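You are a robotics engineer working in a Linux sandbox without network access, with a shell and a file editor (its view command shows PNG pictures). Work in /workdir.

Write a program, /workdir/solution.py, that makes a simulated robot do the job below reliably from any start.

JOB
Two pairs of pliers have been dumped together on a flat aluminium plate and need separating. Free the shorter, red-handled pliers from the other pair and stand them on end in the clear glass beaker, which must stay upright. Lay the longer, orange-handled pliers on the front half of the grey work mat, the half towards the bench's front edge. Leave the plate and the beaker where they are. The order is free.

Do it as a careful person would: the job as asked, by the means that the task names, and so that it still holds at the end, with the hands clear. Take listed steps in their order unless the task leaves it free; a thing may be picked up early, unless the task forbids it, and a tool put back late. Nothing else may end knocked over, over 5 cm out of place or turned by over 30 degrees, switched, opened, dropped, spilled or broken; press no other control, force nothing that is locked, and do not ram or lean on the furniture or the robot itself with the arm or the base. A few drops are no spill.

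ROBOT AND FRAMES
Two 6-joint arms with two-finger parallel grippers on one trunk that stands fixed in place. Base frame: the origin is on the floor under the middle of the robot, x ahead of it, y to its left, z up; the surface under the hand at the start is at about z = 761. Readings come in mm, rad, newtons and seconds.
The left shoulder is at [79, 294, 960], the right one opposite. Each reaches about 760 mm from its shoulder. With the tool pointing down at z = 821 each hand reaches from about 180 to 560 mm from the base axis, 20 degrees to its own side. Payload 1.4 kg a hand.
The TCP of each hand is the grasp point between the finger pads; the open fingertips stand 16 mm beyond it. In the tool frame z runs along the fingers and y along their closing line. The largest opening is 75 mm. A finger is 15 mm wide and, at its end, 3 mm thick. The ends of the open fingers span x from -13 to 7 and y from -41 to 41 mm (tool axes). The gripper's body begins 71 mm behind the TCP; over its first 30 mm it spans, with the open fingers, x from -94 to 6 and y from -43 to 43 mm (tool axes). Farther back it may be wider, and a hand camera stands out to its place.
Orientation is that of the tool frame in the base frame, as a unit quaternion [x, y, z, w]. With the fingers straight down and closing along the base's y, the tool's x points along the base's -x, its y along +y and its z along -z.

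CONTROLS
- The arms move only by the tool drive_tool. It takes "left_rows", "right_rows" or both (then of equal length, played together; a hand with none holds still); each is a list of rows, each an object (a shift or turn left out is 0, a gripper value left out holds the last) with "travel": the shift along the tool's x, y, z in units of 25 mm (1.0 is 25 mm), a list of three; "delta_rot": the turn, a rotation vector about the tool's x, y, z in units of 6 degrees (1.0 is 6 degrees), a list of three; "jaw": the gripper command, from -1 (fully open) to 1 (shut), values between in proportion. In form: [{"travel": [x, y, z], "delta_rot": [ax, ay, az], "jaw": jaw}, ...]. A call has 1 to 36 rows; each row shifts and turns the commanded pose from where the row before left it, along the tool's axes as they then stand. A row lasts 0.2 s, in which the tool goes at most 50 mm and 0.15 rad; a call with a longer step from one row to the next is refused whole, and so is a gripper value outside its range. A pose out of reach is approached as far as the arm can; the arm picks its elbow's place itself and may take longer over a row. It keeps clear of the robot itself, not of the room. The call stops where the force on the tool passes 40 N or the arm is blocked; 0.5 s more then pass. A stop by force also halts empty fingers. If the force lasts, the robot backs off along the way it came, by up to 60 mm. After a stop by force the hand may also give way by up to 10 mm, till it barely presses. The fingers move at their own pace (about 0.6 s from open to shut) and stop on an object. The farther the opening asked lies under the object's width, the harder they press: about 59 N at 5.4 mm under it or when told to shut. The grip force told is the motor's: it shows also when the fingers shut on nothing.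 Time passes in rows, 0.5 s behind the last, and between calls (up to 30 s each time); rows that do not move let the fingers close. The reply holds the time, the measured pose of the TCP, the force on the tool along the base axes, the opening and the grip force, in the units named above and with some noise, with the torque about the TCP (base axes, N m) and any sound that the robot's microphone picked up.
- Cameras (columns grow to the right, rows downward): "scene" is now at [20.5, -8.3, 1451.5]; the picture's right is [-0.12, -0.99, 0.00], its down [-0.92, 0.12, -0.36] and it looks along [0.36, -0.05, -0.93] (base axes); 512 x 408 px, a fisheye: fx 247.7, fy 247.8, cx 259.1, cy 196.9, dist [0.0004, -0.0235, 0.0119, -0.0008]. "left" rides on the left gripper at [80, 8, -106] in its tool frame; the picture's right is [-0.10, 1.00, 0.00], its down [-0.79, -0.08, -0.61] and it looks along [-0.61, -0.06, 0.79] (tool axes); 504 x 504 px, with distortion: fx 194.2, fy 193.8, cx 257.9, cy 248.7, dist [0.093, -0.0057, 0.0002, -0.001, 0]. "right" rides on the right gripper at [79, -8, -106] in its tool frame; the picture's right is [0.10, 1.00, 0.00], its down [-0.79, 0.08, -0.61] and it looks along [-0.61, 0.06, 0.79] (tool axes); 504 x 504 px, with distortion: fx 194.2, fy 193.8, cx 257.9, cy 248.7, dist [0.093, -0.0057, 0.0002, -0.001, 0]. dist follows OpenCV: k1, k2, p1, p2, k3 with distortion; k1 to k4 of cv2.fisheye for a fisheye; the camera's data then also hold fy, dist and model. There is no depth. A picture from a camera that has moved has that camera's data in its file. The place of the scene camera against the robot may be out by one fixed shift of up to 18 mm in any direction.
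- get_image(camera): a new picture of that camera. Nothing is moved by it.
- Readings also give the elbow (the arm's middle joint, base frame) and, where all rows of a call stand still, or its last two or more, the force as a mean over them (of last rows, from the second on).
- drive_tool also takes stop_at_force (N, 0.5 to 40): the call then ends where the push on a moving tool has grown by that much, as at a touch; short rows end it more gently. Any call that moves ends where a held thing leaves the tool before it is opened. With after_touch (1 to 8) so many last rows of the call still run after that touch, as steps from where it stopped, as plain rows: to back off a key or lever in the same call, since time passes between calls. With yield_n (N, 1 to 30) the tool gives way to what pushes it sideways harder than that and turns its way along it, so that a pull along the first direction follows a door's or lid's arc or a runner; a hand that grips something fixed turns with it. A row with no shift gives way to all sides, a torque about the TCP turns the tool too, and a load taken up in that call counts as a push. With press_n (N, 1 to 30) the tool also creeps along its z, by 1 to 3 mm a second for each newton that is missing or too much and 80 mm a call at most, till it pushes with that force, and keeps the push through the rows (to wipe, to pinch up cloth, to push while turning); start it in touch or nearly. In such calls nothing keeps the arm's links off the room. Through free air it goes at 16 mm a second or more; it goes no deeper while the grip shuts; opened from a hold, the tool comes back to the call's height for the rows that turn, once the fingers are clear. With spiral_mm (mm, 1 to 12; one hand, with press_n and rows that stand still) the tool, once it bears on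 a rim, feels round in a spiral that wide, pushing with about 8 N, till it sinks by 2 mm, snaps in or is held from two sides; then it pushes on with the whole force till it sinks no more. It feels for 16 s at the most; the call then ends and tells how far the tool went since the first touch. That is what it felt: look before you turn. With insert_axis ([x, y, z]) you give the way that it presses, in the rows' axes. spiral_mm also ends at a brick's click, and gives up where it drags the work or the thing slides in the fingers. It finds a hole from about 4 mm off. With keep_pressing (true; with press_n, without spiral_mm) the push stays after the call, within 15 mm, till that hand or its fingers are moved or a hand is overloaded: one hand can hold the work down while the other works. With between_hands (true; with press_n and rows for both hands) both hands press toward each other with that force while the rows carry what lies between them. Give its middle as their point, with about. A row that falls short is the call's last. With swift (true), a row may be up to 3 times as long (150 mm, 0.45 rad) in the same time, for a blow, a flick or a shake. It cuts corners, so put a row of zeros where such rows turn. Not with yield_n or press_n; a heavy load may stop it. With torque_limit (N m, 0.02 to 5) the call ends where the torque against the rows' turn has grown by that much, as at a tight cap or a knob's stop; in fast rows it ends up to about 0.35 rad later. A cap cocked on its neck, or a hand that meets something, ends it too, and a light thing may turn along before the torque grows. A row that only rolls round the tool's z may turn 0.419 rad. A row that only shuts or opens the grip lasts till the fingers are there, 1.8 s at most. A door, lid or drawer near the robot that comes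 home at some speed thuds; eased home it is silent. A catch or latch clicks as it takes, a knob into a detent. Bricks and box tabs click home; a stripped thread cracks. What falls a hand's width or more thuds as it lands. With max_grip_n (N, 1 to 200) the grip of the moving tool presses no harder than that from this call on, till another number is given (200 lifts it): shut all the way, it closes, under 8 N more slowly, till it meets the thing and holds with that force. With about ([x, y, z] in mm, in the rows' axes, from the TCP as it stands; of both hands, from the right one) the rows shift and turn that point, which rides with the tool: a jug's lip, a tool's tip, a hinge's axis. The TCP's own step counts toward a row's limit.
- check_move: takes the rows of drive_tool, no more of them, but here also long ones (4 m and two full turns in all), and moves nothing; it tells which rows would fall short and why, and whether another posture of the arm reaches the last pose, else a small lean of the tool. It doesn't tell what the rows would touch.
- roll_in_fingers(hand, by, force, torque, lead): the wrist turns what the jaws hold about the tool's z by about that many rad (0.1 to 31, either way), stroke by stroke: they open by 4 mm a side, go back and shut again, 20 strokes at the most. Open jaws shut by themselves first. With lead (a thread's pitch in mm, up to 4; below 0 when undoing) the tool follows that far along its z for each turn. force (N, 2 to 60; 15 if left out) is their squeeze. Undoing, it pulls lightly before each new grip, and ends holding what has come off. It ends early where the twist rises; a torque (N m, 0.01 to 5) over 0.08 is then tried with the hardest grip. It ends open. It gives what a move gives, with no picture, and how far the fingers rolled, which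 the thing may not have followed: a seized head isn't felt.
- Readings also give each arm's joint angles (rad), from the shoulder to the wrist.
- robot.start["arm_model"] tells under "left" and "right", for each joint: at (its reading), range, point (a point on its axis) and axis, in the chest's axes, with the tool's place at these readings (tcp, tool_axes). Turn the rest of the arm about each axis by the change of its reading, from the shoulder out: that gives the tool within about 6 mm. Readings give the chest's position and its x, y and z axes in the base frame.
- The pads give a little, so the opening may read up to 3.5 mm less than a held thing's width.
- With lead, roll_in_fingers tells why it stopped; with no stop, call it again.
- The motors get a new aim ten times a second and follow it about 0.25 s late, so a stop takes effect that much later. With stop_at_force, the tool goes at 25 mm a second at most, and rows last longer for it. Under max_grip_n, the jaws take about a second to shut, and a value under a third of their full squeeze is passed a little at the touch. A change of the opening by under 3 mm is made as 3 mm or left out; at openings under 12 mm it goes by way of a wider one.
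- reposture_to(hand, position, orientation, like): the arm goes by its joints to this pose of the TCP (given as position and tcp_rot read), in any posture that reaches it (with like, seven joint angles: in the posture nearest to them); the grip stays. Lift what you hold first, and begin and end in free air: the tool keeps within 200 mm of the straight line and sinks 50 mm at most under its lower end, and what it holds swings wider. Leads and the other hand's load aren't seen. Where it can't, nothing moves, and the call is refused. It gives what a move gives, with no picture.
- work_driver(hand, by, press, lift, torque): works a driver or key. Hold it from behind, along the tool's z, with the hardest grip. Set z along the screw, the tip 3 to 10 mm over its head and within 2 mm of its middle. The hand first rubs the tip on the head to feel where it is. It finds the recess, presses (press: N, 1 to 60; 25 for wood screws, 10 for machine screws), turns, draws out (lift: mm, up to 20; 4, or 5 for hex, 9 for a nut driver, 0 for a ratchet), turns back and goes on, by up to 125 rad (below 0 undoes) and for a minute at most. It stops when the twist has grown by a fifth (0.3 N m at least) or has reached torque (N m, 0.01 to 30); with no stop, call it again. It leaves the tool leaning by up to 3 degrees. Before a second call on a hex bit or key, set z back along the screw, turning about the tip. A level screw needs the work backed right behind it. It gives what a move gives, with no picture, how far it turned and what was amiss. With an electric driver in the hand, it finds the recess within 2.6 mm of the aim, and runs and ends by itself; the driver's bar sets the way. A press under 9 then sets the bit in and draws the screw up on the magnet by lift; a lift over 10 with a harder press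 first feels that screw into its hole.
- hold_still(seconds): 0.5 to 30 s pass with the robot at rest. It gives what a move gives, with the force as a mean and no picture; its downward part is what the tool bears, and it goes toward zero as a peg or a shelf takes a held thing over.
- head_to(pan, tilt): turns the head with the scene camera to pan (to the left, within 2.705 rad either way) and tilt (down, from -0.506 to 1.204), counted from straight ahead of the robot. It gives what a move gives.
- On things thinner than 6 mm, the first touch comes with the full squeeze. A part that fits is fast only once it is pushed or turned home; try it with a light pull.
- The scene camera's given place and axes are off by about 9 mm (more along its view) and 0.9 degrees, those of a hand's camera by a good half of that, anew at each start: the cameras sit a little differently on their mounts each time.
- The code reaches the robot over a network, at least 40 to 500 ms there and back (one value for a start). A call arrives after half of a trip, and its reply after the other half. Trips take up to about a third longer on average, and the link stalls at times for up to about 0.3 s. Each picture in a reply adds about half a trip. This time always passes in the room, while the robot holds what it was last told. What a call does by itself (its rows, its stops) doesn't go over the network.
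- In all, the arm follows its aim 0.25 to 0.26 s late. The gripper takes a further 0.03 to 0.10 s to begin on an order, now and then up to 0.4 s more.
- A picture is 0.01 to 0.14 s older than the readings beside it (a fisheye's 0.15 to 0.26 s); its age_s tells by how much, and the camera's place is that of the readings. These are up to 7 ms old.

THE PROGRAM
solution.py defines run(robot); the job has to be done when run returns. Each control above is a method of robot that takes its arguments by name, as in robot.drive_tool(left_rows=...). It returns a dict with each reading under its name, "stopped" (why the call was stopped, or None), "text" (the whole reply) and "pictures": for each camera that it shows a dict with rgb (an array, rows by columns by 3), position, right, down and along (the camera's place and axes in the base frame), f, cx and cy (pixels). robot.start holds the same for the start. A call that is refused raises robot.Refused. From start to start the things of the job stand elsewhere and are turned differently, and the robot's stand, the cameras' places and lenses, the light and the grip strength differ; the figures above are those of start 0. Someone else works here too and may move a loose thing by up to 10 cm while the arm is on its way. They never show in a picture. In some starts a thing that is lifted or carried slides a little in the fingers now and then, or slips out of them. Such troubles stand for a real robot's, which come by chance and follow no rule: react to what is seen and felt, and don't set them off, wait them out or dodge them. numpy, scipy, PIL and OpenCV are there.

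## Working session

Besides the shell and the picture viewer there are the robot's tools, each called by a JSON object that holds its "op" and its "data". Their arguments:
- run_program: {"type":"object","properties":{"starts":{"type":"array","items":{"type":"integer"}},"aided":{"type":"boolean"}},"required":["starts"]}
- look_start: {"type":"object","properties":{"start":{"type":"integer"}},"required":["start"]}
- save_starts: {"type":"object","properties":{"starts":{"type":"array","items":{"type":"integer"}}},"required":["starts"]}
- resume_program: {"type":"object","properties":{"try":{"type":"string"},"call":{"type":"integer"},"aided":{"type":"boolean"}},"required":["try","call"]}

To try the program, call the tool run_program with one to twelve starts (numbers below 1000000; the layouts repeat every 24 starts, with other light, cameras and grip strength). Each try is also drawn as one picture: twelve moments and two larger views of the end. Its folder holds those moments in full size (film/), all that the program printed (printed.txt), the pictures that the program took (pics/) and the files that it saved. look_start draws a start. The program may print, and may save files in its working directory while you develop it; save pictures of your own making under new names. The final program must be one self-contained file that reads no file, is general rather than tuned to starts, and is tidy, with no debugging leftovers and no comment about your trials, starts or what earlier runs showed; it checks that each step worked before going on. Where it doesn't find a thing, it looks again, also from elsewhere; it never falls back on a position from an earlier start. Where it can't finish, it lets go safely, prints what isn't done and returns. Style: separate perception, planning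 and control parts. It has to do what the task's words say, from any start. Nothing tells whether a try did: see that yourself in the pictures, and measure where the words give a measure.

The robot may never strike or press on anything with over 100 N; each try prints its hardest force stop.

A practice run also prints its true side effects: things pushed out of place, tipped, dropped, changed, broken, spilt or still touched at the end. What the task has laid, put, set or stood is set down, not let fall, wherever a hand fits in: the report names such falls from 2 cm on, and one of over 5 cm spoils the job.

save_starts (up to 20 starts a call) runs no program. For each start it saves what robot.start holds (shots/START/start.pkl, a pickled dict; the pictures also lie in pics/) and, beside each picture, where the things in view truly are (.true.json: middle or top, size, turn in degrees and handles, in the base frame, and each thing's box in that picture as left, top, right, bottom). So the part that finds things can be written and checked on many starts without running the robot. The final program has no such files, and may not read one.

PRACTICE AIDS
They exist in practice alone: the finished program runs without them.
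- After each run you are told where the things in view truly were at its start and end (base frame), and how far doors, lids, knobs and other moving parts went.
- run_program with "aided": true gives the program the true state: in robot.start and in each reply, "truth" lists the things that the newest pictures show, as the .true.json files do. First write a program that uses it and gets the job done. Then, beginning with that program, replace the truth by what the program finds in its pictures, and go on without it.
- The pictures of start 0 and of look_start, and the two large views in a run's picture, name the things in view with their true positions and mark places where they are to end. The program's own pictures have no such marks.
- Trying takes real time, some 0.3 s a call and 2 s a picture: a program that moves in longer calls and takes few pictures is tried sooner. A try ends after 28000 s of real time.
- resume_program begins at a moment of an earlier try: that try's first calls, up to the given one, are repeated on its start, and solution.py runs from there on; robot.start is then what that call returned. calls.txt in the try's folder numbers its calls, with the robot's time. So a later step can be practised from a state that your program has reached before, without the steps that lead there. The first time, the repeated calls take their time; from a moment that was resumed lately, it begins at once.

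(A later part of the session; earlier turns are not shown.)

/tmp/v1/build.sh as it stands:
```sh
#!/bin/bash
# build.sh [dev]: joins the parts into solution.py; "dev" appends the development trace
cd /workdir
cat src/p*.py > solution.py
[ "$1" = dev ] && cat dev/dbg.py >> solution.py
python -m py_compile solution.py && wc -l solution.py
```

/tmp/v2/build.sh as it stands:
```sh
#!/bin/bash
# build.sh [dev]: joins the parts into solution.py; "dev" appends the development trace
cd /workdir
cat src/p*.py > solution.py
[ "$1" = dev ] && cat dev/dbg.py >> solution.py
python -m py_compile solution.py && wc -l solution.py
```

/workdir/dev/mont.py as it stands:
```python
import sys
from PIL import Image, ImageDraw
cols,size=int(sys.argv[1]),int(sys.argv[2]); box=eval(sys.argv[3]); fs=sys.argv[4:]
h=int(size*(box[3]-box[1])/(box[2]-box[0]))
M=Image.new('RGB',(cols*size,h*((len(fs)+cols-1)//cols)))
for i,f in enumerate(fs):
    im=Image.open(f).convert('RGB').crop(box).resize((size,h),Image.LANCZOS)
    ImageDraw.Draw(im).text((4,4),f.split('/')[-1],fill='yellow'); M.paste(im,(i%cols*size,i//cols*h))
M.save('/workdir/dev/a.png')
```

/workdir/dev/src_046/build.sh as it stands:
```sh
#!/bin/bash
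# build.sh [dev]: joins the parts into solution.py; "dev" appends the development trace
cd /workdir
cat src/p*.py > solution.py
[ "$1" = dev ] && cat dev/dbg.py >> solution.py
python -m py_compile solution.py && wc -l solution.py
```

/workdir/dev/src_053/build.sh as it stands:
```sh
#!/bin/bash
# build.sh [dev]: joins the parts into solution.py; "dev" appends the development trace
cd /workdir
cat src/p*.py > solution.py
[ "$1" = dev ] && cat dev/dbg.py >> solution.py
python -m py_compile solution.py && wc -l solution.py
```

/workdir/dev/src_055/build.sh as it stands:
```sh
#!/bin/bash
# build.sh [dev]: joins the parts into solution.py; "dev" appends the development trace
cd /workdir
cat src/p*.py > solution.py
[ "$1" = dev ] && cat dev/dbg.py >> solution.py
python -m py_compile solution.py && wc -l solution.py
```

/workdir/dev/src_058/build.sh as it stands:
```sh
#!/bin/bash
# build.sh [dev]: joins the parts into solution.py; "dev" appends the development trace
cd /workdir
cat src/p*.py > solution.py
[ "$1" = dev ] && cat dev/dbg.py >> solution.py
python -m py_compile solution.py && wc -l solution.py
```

```bash
cd /workdir; cat src/p3_control.py
```

```text
# ============================================================================
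# Control
# ============================================================================

FULL_SQUEEZE = 200   # lifts the gripper's limit
LIGHT_SQUEEZE = 18   # newtons; enough for a pair that hangs head down


class Setback(Exception):
    """A step did not work out; the job goes on from a new look at the bench."""


class Slip(Setback):
    """The fingers have not kept their hold, which says nothing against the way that was chosen."""


class LooseGrip(Slip):
    """The load has rolled toward the fingertips and is about to leave them."""


class Shift(Slip):
    """The load no longer sits as it did when its way was planned."""


class Hand:
    """One arm with its gripper and camera.

    `reading` is the tool's pose as the motors tell it, `aim` the pose that the
    arm was last told, and `pose` where the fingers are in the world.
    """

    # How far the aim may lie beyond a goal; this bounds the push on whatever is in the way.
    LEAD = (np.array([-14, -14, -13]), np.array([14, 14, 35]))
    LEAD_ANGLE = 4 * DEG

    def __init__(self, robot, side):
        self.robot, self.side = robot, side
        self.arm = Arm(robot.start, side)
        self.note(robot.start)
        self.aim, self.aim_in_doubt = self.reading, False
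        self.mount = inverse(self.reading) @ View(robot.start["pictures"][side]).pose
        self.offset = self.usual_offset = np.zeros(3)
        self.twist = np.eye(4)
        self.adrift = True  # from a long move till the next tie to the world
        self.finger_shifts = []
        self.load, self.load_seen = None, False
        self.firm_opening = 0.0  # the opening with which the load was taken up
        self.trail = []

    def note(self, reply):
        turn = Rotation.from_quat(reply[f"{self.side}_tcp_rot"]).as_matrix()
        self.reading = frame(reply[f"{self.side}_position"], turn)
        self.opening = reply[f"{self.side}_gripper_width"]
        self.joints = reply[f"{self.side}_joint angles"]
        self.support = reply[f"{self.side}_wrist_force"][2]

    @property
    def pose(self):
        return shifted(self.reading, self.offset) @ self.twist

    @property
    def lowest(self):
        """The height of the load's lowest point."""
        return carry(self.pose, self.load.footprint)[:, 2].min()

    def tie(self, view, seen, known):
        """Tie the hand and its picture to the world by a thing whose pose is known, if it is seen."""
        if seen is None:
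            return False
        correction = known @ inverse(seen.pose)
        pose = correction @ self.pose
        view.pose = correction @ view.pose
        self.offset = pose[:3, 3] - self.reading[:3, 3]
        self.twist = frame(turn=turn_between(self.reading, pose))
        self.adrift = False
        return True

    def look(self):
        """A picture in the world's axes, with the gripper left out."""
        view = View(self.robot.get_image(camera=self.side)["pictures"][self.side])
        self.reading = view.pose @ inverse(self.mount)
        if self.load is None and self.opening > FULL_OPENING - 2 and len(self.finger_shifts) < 5:
            match = find_fingers(view, self.reading, self.opening)
            if match:
                self.finger_shifts.append(carry(inverse(self.reading), match.pose[:3, 3]))
        shift = np.median(self.finger_shifts, axis=0) if self.finger_shifts else np.zeros(3)
        view.pose = self.pose @ frame(-shift) @ self.mount
        hide_gripper(view, self.pose, self.opening)
        return view

    def drive(self, rows, **options):
        reply = self.robot.drive_tool(**{f"{self.side}_rows": rows}, **options)
        self.note(reply)
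        fell_short = "out of reach" in reply["text"]
        if reply["stopped"] or fell_short:
            self.aim = self.reading
            self.aim_in_doubt |= fell_short
        self.check_load()
        if reply["stopped"] or fell_short:
            raise Setback(f"the {self.side} arm was stopped: {reply['stopped'] or 'out of reach'}")

    def follow(self, aims):
        """Take the tool through poses as the arm reads them, one a row."""
        aims = self.arm.within_limits(aims)
        for first in range(0, len(aims), 36):
            rows = []
            for aim in aims[first:first + 36]:
                rows.append({"travel": (carry(inverse(self.aim), aim[:3, 3]) / 25).tolist(),
                             "delta_rot": (turn_between(self.aim, aim) / (6 * DEG)).tolist()})
                self.aim = aim
            self.drive(rows)

    def renew_aim(self):
        """Tell the arm its aim outright after it has fallen short; this needs free air."""
        if self.aim_in_doubt:
            self.aim_in_doubt = False
            self.note(self.robot.reposture_to(
                hand=self.side, position=self.aim[:3, 3].tolist(), like=list(self.joints),
                orientation=Rotation.from_matrix(self.aim[:3, :3]).as_quat().tolist()))

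    def check_load(self):
        if self.load is not None and self.opening < 6:
            name, self.load = self.load.shape.cue, None
            raise Slip(f"the {name} pliers have slipped out of the fingers")

    def sweep(self, path):
        """Go along a dense path, starting and ending gently."""
        lengths = [max(distance / 30, angle / 0.1) for distance, angle in map(gap, path, path[1:])]
        along = np.r_[0, np.cumsum(lengths)]
        shares = np.linspace(0, 1, int(along[-1] * 1.3) + 3)[1:]
        shares = (shares + shares ** 2 * (3 - 2 * shares)) / 2
        aims, last = [], self.aim
        for index in np.minimum(np.searchsorted(along, shares * along[-1]), len(path) - 1):
            aims += list(line_between(last, path[index], 45, 0.14))
            last = path[index]
        self.twist, self.adrift, self.trail = np.eye(4), True, []
        self.follow(aims)

    def move(self, goal, tolerance=1.5, step=12.0):
        """Go straight to a pose in the world and make up for the soft joints; tells what is left."""
        wanted = shifted(goal @ inverse(self.twist), -self.offset)
        self.trail.append(self.pose)
        for _ in range(5):
            distance, angle = gap(self.reading, wanted)
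            if max(distance, angle / (0.7 * DEG)) < tolerance:
                break
            lead = np.clip(self.aim[:3, 3] - self.reading[:3, 3], *self.LEAD)
            turn = turn_between(self.reading, self.aim)
            turn = unit(turn) * min(np.linalg.norm(turn), self.LEAD_ANGLE)
            self.follow(line_between(self.aim, shifted(wanted @ frame(turn=turn), lead), step, 0.06))
        return gap(self.reading, wanted)[0]

    def retrace(self):
        """Go back the way that the hand has come since its last long move."""
        for pose in self.trail[::-1]:
            self.move(pose, 8)
        self.trail = []

    def touch_down(self, reach):
        """Sink in small steps till the load or the fingers are borne from below; tells if they are."""
        self.trail.append(self.pose)
        start = self.reading[2, 3]
        free_lag = min(start - self.aim[2, 3] + 18, 6)  # joint friction holds the arm up at first
        for _ in range(int(reach / 4) + 15):
            before = self.reading[2, 3]
            if start - before >= reach:
                break
            self.follow([shifted(self.aim, -4 * UP)])
            lag = self.reading[2, 3] - self.aim[2, 3]
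            if before - self.reading[2, 3] > 2.5:
                free_lag = lag
            if lag > free_lag + 9 or self.support > 20:
                self.follow([shifted(self.aim, 6 * UP)])
                return True
        return False

    def open(self, opening=FULL_OPENING):
        self.load = None
        if abs(self.opening - opening) > 2:
            self.drive([{"jaw": max(-1.0, 1 - 2 * opening / FULL_OPENING)}, {}])

    def shut(self, force=FULL_SQUEEZE):
        self.drive([{"jaw": 1.0}, {}, {}], max_grip_n=force)


class Job:
    """The job's steps; each checks its outcome and raises a Setback if that is amiss."""

    HEAD_POSES = ((0.0, 1.05), (-0.3, 1.15), (0.3, 0.95))
    ATTEMPTS = 25  # for each pair
    REGRIPS = 4    # how often the red pliers are laid down again because of a loose grip

    def __init__(self, robot):
        self.robot = robot
        self.hands = [Hand(robot, "left"), Hand(robot, "right")]
        self.scene = self.planner = self.last_rim = None
        self.source = None            # the hand's pose when it last took up a pair
        self.attempt = None           # the step that is under way
        self.misses = []              # the steps that have failed
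        self.squeezes = 0             # tries since the last pick to shut a pair that lies open
        self.regrips = 0
        self.orange_set_down = True   # false from its lift till it is laid down

    @property
    def holder(self):
        return next((hand for hand in self.hands if hand.load), None)

    # -- Looking ---------------------------------------------------------------

    def survey(self):
        """Take the arms out of the way and look at the bench, from elsewhere if need be."""
        for hand in self.hands:
            hand.retrace()
            if hand.load is not None:
                hand.shut()
            self.park(hand)
            hand.renew_aim()
            hand.offset = hand.usual_offset
        held = [hand.load.shape for hand in self.hands if hand.load]
        for pan, tilt in self.HEAD_POSES:
            self.robot.head_to(pan=pan, tilt=tilt)
            view = View(self.robot.get_image(camera="scene")["pictures"]["scene"])
            scene = read_scene(view, self.scene, self.last_rim)
            if scene is None:
                continue
            if self.holder:
                scene.clutter = without_hand(scene.clutter, self.scene.clutter, self.holder.pose)
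            self.scene, self.planner = scene, Planner(scene, self.hands, self.misses)
            self.last_rim = self.last_rim if scene.rim is None else scene.rim
            found = [*scene.lying, *held] + [RED] * scene.red_stands
            if scene.rim is not None and RED in found and ORANGE in found:
                return
        if self.scene is None:
            raise Setback("the mat is not to be seen")

    def look(self, hand):
        """A picture of the hand's camera; it also tells anew how a load sits in the fingers."""
        view = hand.look()
        if hand.load is not None:
            held = find_held(view, hand.pose, hand.load)
            hand.load_seen = held is not None
            if hand.load_seen:
                hand.load = held.at(inverse(hand.pose) @ held.pose)
            hide_pliers(view, hand.load.at(hand.pose @ hand.load.pose))
        return view

    def watch(self, hand, planned):
        """The same, but the load must still sit much as it did when its way was planned."""
        view = self.look(hand)
        distance, angle = gap(inverse(hand.load.pose), inverse(planned.pose))
        if distance > 15 or angle > 12 * DEG:
            raise Shift("the pliers have shifted in the fingers")
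        return view

    def tie_to_plate(self, hand, view):
        """Only a plate that is close by fills enough of the picture to go by it alone."""
        plate = self.scene.plate
        close = plate is not None and gap(hand.pose, plate)[0] < 210
        return close and hand.tie(view, find_plate(view, plate, hand.adrift), plate)

    def tie_to_ground(self, hand, view):
        spot = level_frame(*hand.pose[:2, 3], MAT_Z)
        return hand.tie(view, find_ground(view, self.scene, spot, hand.adrift), spot)

    def tie_to_rim(self, hand, view, reach):
        return hand.tie(view, find_rim(view, self.scene.rim, reach), self.scene.rim)

    def sight(self, hand, pair, first):
        """A lying pair as the hand's camera sees it, for the first time or once more."""
        view = self.look(hand)
        if not self.tie_to_plate(hand, view):
            self.tie_to_ground(hand, view)
        height, reach = resting_height(pair, self.scene), 40 if first else 15
        if height is None:
            seen = find_near(view, pair, reach, 10 if first else 5)
        else:
            level = pair.at(flattened(pair.pose, height))
            seen = find_near(view, level, reach, 1)
            if among_things(level, self.scene):
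                seen = find_propped(view, level, reach, seen) or seen
        if seen is None or (not first and gap(seen.pose, pair.pose)[0] > 15):
            raise Setback(f"the {pair.shape.cue} pliers are not where they were")
        self.scene.lying[pair.shape] = seen
        if first and piled(self.scene):
            hide_pliers(view, seen)
            under = self.scene.lying[ORANGE]
            self.scene.lying[ORANGE] = find_near(view, under, 8, 1) or under
        return seen

    # -- Moving ----------------------------------------------------------------

    def travel(self, hand, goal):
        path = self.planner.route(hand, goal)
        if path is None:
            raise Setback(f"the {hand.side} arm has no free way")
        hand.sweep(path)

    def park(self, hand):
        goal = park_pose(hand.side) if self.planner is None else self.planner.parking(hand)
        if gap(hand.pose, goal)[0] < 50:
            return
        if self.planner is None:
            hand.sweep(line_between(hand.reading, goal, 5, 0.02))
        else:
            self.travel(hand, goal)

    # -- Steps -----------------------------------------------------------------

    def hover(self, pair, choose):
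        """Bring a hand over a pair and settle on a grip, by choose(hands, pair), from what it sees."""
        hands, arrived = self.hands, False
        for _ in range(3):
            grip = choose(hands, pair)
            if grip is None:
                raise Setback(f"no hand has a useful grip on the {pair.shape.cue} pliers")
            self.attempt = grip.attempt
            hand, above = grip.hand, shifted(pair.pose @ grip.pose, HOVER * UP)
            distance, angle = gap(hand.pose, above)
            if arrived and distance < 60 and angle < 35 * DEG:
                return pair, grip
            hand.open()
            self.travel(hand, above)
            pair = self.sight(hand, pair, first=True)
            for other in self.hands:
                if other is hand or not other.finger_shifts:
                    other.offset = other.usual_offset = hand.offset
            hands, arrived = [hand], True
        return pair, grip

    def enclose(self, pair, grip):
        """Shut the fingers on a lying pair; returns the pair in the tool's axes."""
        hand = grip.hand
        by_touch = not over_pile(self.scene, pair.pose @ grip.pose)
        hand.open(grip.opening)
        for height, tolerance in ((42, 2.5), (19, 1.5), (8 if by_touch else 4, 1.5)):
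            hand.move(shifted(pair.pose @ grip.pose, height * UP), tolerance)
            pair = self.sight(hand, pair, first=False)
        goal = pair.pose @ grip.pose
        hand.move(shifted(goal, 4 * by_touch * UP))
        if by_touch:
            hand.touch_down(10)
        if hand.pose[2, 3] - goal[2, 3] > (7 if by_touch else 5):
            raise Setback(f"the fingers do not get round the {pair.shape.cue} pliers")
        load = centred(pair.at(inverse(hand.pose) @ pair.pose))
        hand.shut()
        return load

    def close_up(self, pair):
        """Squeeze a pair that lies open, so that the fingers fit round more of it."""
        self.squeezes += 1
        pair, grip = self.hover(pair, self.planner.squeeze)
        self.enclose(pair, grip)
        grip.hand.open(grip.opening)

    def pick(self, pair):
        """Take up a lying pair with a grip that suits what follows."""
        self.squeezes = 0
        under = self.scene.lying[ORANGE] if piled(self.scene) else None
        pair, grip = self.hover(pair, self.planner.choose)
        hand, load = grip.hand, self.enclose(pair, grip)
        self.source, width = hand.pose, held_width(load)
        widest = width + (2.8 if under else 3.5)  # the lower pair of a pile is only a little wider
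        for _ in range(6 if under else 0):  # a finger that has caught it too rides off it
            if hand.opening > widest:
                hand.follow([shifted(hand.aim, 3 * UP)])
        if not width - 6.5 < hand.opening <= widest:
            hand.move(self.source, 3)
            hand.open(grip.opening)
            raise Setback(f"the fingers did not shut on the {pair.shape.cue} pliers alone")
        hand.load, hand.trail = load, []
        hand.firm_opening = min(hand.opening, width + 2)
        self.orange_set_down &= pair.shape is not ORANGE
        hand.follow(line_between(hand.aim, shifted(hand.aim, 42 * UP), 6, 1))
        hand.follow(line_between(hand.aim, shifted(hand.aim, (HOVER - 20) * UP), 15, 1))
        view = self.look(hand)
        if under and shows_behind(view, hand.pose, centred(under.at(inverse(self.source) @ under.pose))):
            self.put_back(hand)
            raise Setback("the orange pliers came along")
        self.tie_to_ground(hand, view)

    def put_back(self, hand):
        """Set the load down where it was taken from."""
        above = shifted(self.source, HOVER * UP)
        if gap(hand.pose, above)[0] > 60:
            self.travel(hand, above)
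            self.tie_to_ground(hand, self.look(hand))
        hand.move(shifted(self.source, 15 * UP), 3)
        hand.touch_down(30)
        hand.open()
        hand.move(above, 10)
        hand.trail = []

    def stand(self, hand):
        """Stand the red pliers head down in the beaker."""
        load = hand.load
        _, mouth = self.planner.stand(hand, load)
        self.attempt = Attempt("stand", hand.side, mouth)

        def check_grip():
            if hand.opening < hand.firm_opening - 2 and self.regrips < self.REGRIPS:
                raise LooseGrip("the red pliers have come loose in the fingers")

        def look():
            view = self.watch(hand, load)
            if not hand.load_seen:
                raise Setback("the pliers are not to be seen in the fingers")
            return view

        def find_beaker_from(viewpoint, tolerance, reach):
            """Tells by how far the hand was off."""
            offset = hand.offset
            for side in (0, 1, -1):
                check_grip()
                hand.move(viewpoint(mouth, hand.load, side), tolerance)
                if self.tie_to_rim(hand, look(), reach):
                    return np.linalg.norm(hand.offset - offset)
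            raise Setback("the beaker is not where it was")

        def bring_tip_to(height, tolerance):
            if hand.move(at_beaker(mouth, hand.load, height * UP), tolerance) > 10:
                raise Setback("the pliers do not go into the beaker")

        check_grip()
        self.travel(hand, shifted(first_look(mouth, load), 25 * UP - 15 * mouth[:3, 0]))
        find_beaker_from(first_look, 6, 40)
        if not any(find_beaker_from(last_look, 4, 18) < 13 for _ in range(3)):
            raise Setback("the beaker's place is in doubt")
        check_grip()
        bring_tip_to(20, 3)
        bring_tip_to(-18, 3)
        self.tie_to_rim(hand, look(), 9)
        bring_tip_to(-45, 2.5)
        look()
        hand.shut(LIGHT_SQUEEZE)  # twisting out of a hard grip, they would be flung against the glass
        try:
            bring_tip_to(-72, 2.5)
            borne = hand.touch_down(32)
            look()
            if not borne or hand.lowest > RIM_Z - BEAKER_DEPTH + 20:
                raise Setback("the pliers do not rest on the beaker's bottom")
        except Setback:
            slipped_in = hand.opening <= held_width(load) / 2  # the next survey has to confirm it
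            if not slipped_in:
                raise
        hand.open()
        self.scene.red_stands = True
        self.planner = Planner(self.scene, self.hands, self.misses)
        hand.trail = []
        hand.move(hand.pose @ frame((0, 0, -65)), 12)
        hand.move(shifted(hand.pose, 50 * UP), 12)
        hand.trail = []

    def lay(self, hand, spots):
        """Lay the held pliers flat on the best of these resting places."""
        load = hand.load
        _, spot = self.planner.lay(hand, load, spots)
        self.attempt = Attempt("lay", hand.side, spot)

        def look():
            self.tie_to_ground(hand, self.watch(hand, load))

        self.travel(hand, shifted(staged(spot @ inverse(load.pose)), 25 * UP))
        look()
        hand.move(staged(spot @ inverse(hand.load.pose)), 4)
        look()
        if hand.move(shifted(spot, SKIM * UP) @ inverse(hand.load.pose), 2.5) > 6:
            raise Setback("the hand is held up on its way")
        look()
        hand.move(shifted(spot, 14 * UP) @ inverse(hand.load.pose), 2)
        if not hand.touch_down(36):
            raise Setback("the pliers do not reach the surface")
        self.tie_to_ground(hand, self.look(hand))
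        if hand.lowest > spot[2, 3] + 15:
            raise Setback("the pliers are held up above the surface")
        tool = hand.pose
        self.orange_set_down |= hand.load.shape is ORANGE
        hand.open(hand.opening + 12)
        hand.move(shifted(tool, SKIM * UP), 5)
        hand.move(staged(tool), 10)
        hand.trail = []

    def put_aside(self, hand):
        """Lay the load on the bench for a fresh try at its handles, or else back where it was."""
        if self.planner.put_aside(hand, hand.load) > 0:
            self.lay(hand, self.planner.bench_spots(hand.load.shape))
            self.misses = [miss for miss in self.misses if miss.kind != "handles"]
        else:
            self.put_back(hand)

    def stand_or_regrip(self, hand):
        """Pliers that sit loosely are not taken over the glass, but laid down to be gripped anew."""
        try:
            self.stand(hand)
        except LooseGrip as setback:
            print(f"Setback: {setback}.")
            hand.retrace()
            self.put_aside(hand)
            self.regrips += 1

    def deliver(self, hand):
        """Take the load to its place, or else aside; if it shifts, its way is planned anew."""
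        for _ in range(3):
            try:
                if self.planner.finish(hand, hand.load) < 0.05:
                    return self.put_aside(hand)
                if hand.load.shape is RED:
                    return self.stand_or_regrip(hand)
                return self.lay(hand, self.planner.mat_spots)
            except Shift as setback:
                print(f"Setback: {setback}.")
                hand.retrace()
                hand.shut()

    # -- The whole job ---------------------------------------------------------

    def undone(self):
        """The pairs that are not yet where they belong."""
        scene, holder = self.scene, self.holder
        done = [RED] if scene and scene.red_stands else []
        if scene and ORANGE in scene.lying and on_front_half(scene.lying[ORANGE], scene.mat):
            done.append(ORANGE)
        return [pliers for pliers in (RED, ORANGE)
                if pliers not in done or (holder and holder.load.shape is pliers)]

    def advance(self, pliers):
        """Bring a pair to its place, or at least to where it can be gripped better."""
        if pliers is RED and self.scene.rim is None:
            raise Setback("the beaker is not to be seen")
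        if self.holder is None:
            pair = self.scene.lying.get(pliers)
            if pair is None:
                raise Setback(f"the {pliers.cue} pliers are not to be seen")
            hemmed_in = piled(self.scene) or astride(pair, self.scene)
            if pair.splay > WIDE_SPLAY and self.squeezes < 2 and not hemmed_in:
                return self.close_up(pair)
            self.pick(pair)
        elif pliers is RED and not self.holder.load_seen:
            return self.put_aside(self.holder)
        self.deliver(self.holder)

    def next_pair(self, attempts):
        """The pair to work on: the one in hand, else one that is worth a try and not lain on.

        Orange pliers that have fallen onto their place are taken up and laid down properly.
        """
        if self.holder:
            return self.holder.load.shape
        wanted = self.undone() + ([] if self.orange_set_down else [ORANGE])
        free = [pliers for pliers in wanted if pliers is RED or not piled(self.scene)]
        return next((pliers for pliers in free if attempts[pliers] < self.ATTEMPTS), None)

    def work(self):
        """Look, do the next step, and look again, till nothing is left that is worth a try."""
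        attempts = {RED: 0, ORANGE: 0}
        for _ in range(3 * self.ATTEMPTS):
            self.attempt = None
            with self.guarded():
                self.survey()
                pliers = self.next_pair(attempts)
                if pliers is None:
                    return
                attempts[pliers] += 1
                if attempts[pliers] <= self.ATTEMPTS:
                    self.advance(pliers)
                else:
                    self.put_back(self.holder)

    def let_go(self):
        """Set down straight below whatever could not even be put back."""
        hand = self.holder
        with self.guarded():
            if hand and hand.touch_down(hand.lowest - BENCH_Z + 30):
                hand.open()
                hand.retrace()

    @contextmanager
    def guarded(self):
        """Note a setback, so that the same step is not tried in the same way again."""
        try:
            yield
        except (Setback, self.robot.Refused) as setback:
            print(f"Setback: {setback}.")
            if self.attempt and not isinstance(setback, Slip):
                self.misses.append(self.attempt)


def run(robot):
    job = Job(robot)
    job.work()
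    job.let_go()
    wanted = {RED: "the red pliers do not stand in the beaker",
              ORANGE: "the orange pliers do not lie on the mat's front half"}
    for pliers in job.undone():
        print(f"Not done: {wanted[pliers]}.")
```

```bash
cd /workdir; ls runs/063_start72/pics | grep left.png | tail -16 | tr '\n' ' '; python3 dev/mont.py 4 380 "(0,0,504,504)" $(ls runs/063_start72/pics/*_left.png | tail -12); ls runs/063_start72/film
```

```text
291_left.png 293_left.png 296_left.png 301_left.png 309_left.png 317_left.png 321_left.png 324_left.png 327_left.png 332_left.png 335_left.png 349_left.png 351_left.png 354_left.png 357_left.png 368_left.png 00_0s.png
01_23s.png
02_64s.png
03_88s.png
04_113s.png
05_166s.png
06_200s.png
07_268s.png
08_333s.png
09_403s.png
10_531s.png
11_548s.png
```

View /workdir/dev/a.png

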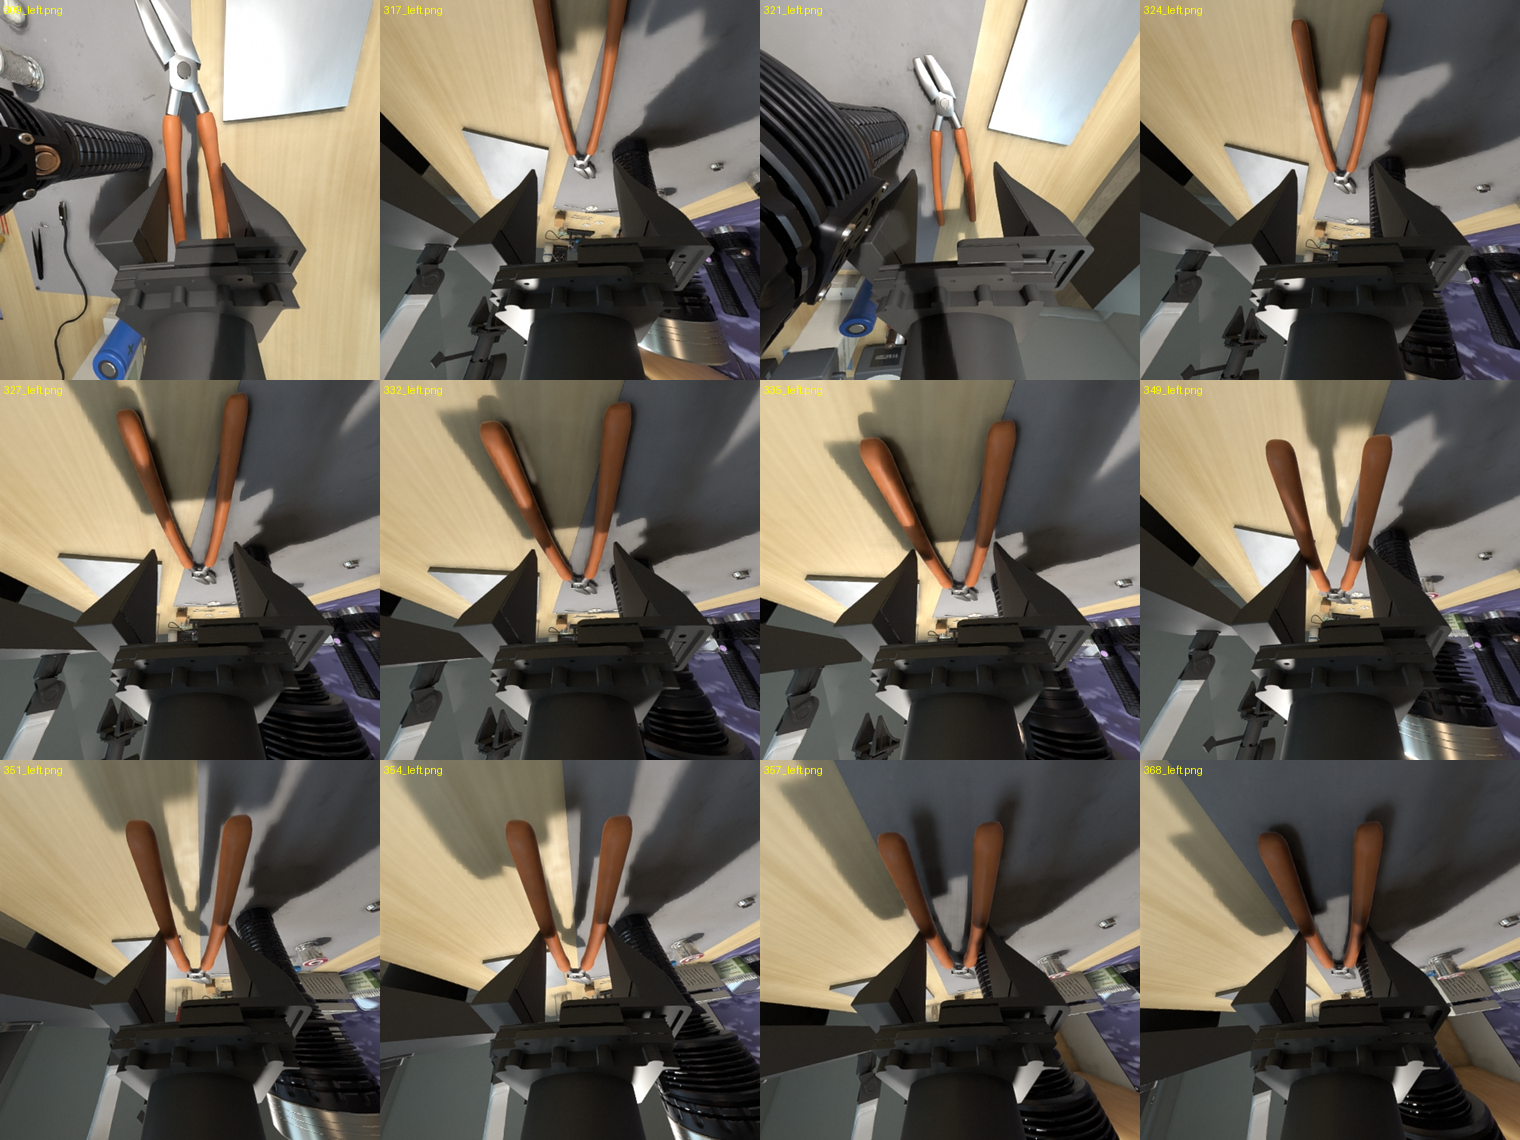

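```bash
cd /workdir; src/build.sh; awk 'length>105' src/*.py; python3 -m py_compile solution.py && echo ok; grep -n "trace\|induced\|pickle\|open(" solution.py | head; cp solution.py dev/solution_final_4.py; rm -rf dev/src_064; cp -r src dev/src_064; wc -l solution.py
```

```text
1920 solution.py
ok
1479:    def retrace(self):
1503:    def open(self, opening=FULL_OPENING):
1539:            hand.retrace()
1647:            hand.open()
1660:        hand.open(grip.opening)
1679:        grip.hand.open(grip.opening)
1694:            hand.open(grip.opening)
1715:        hand.open()
1771:        hand.open()
1803:        hand.open(hand.opening + 12)
1920 solution.py
```

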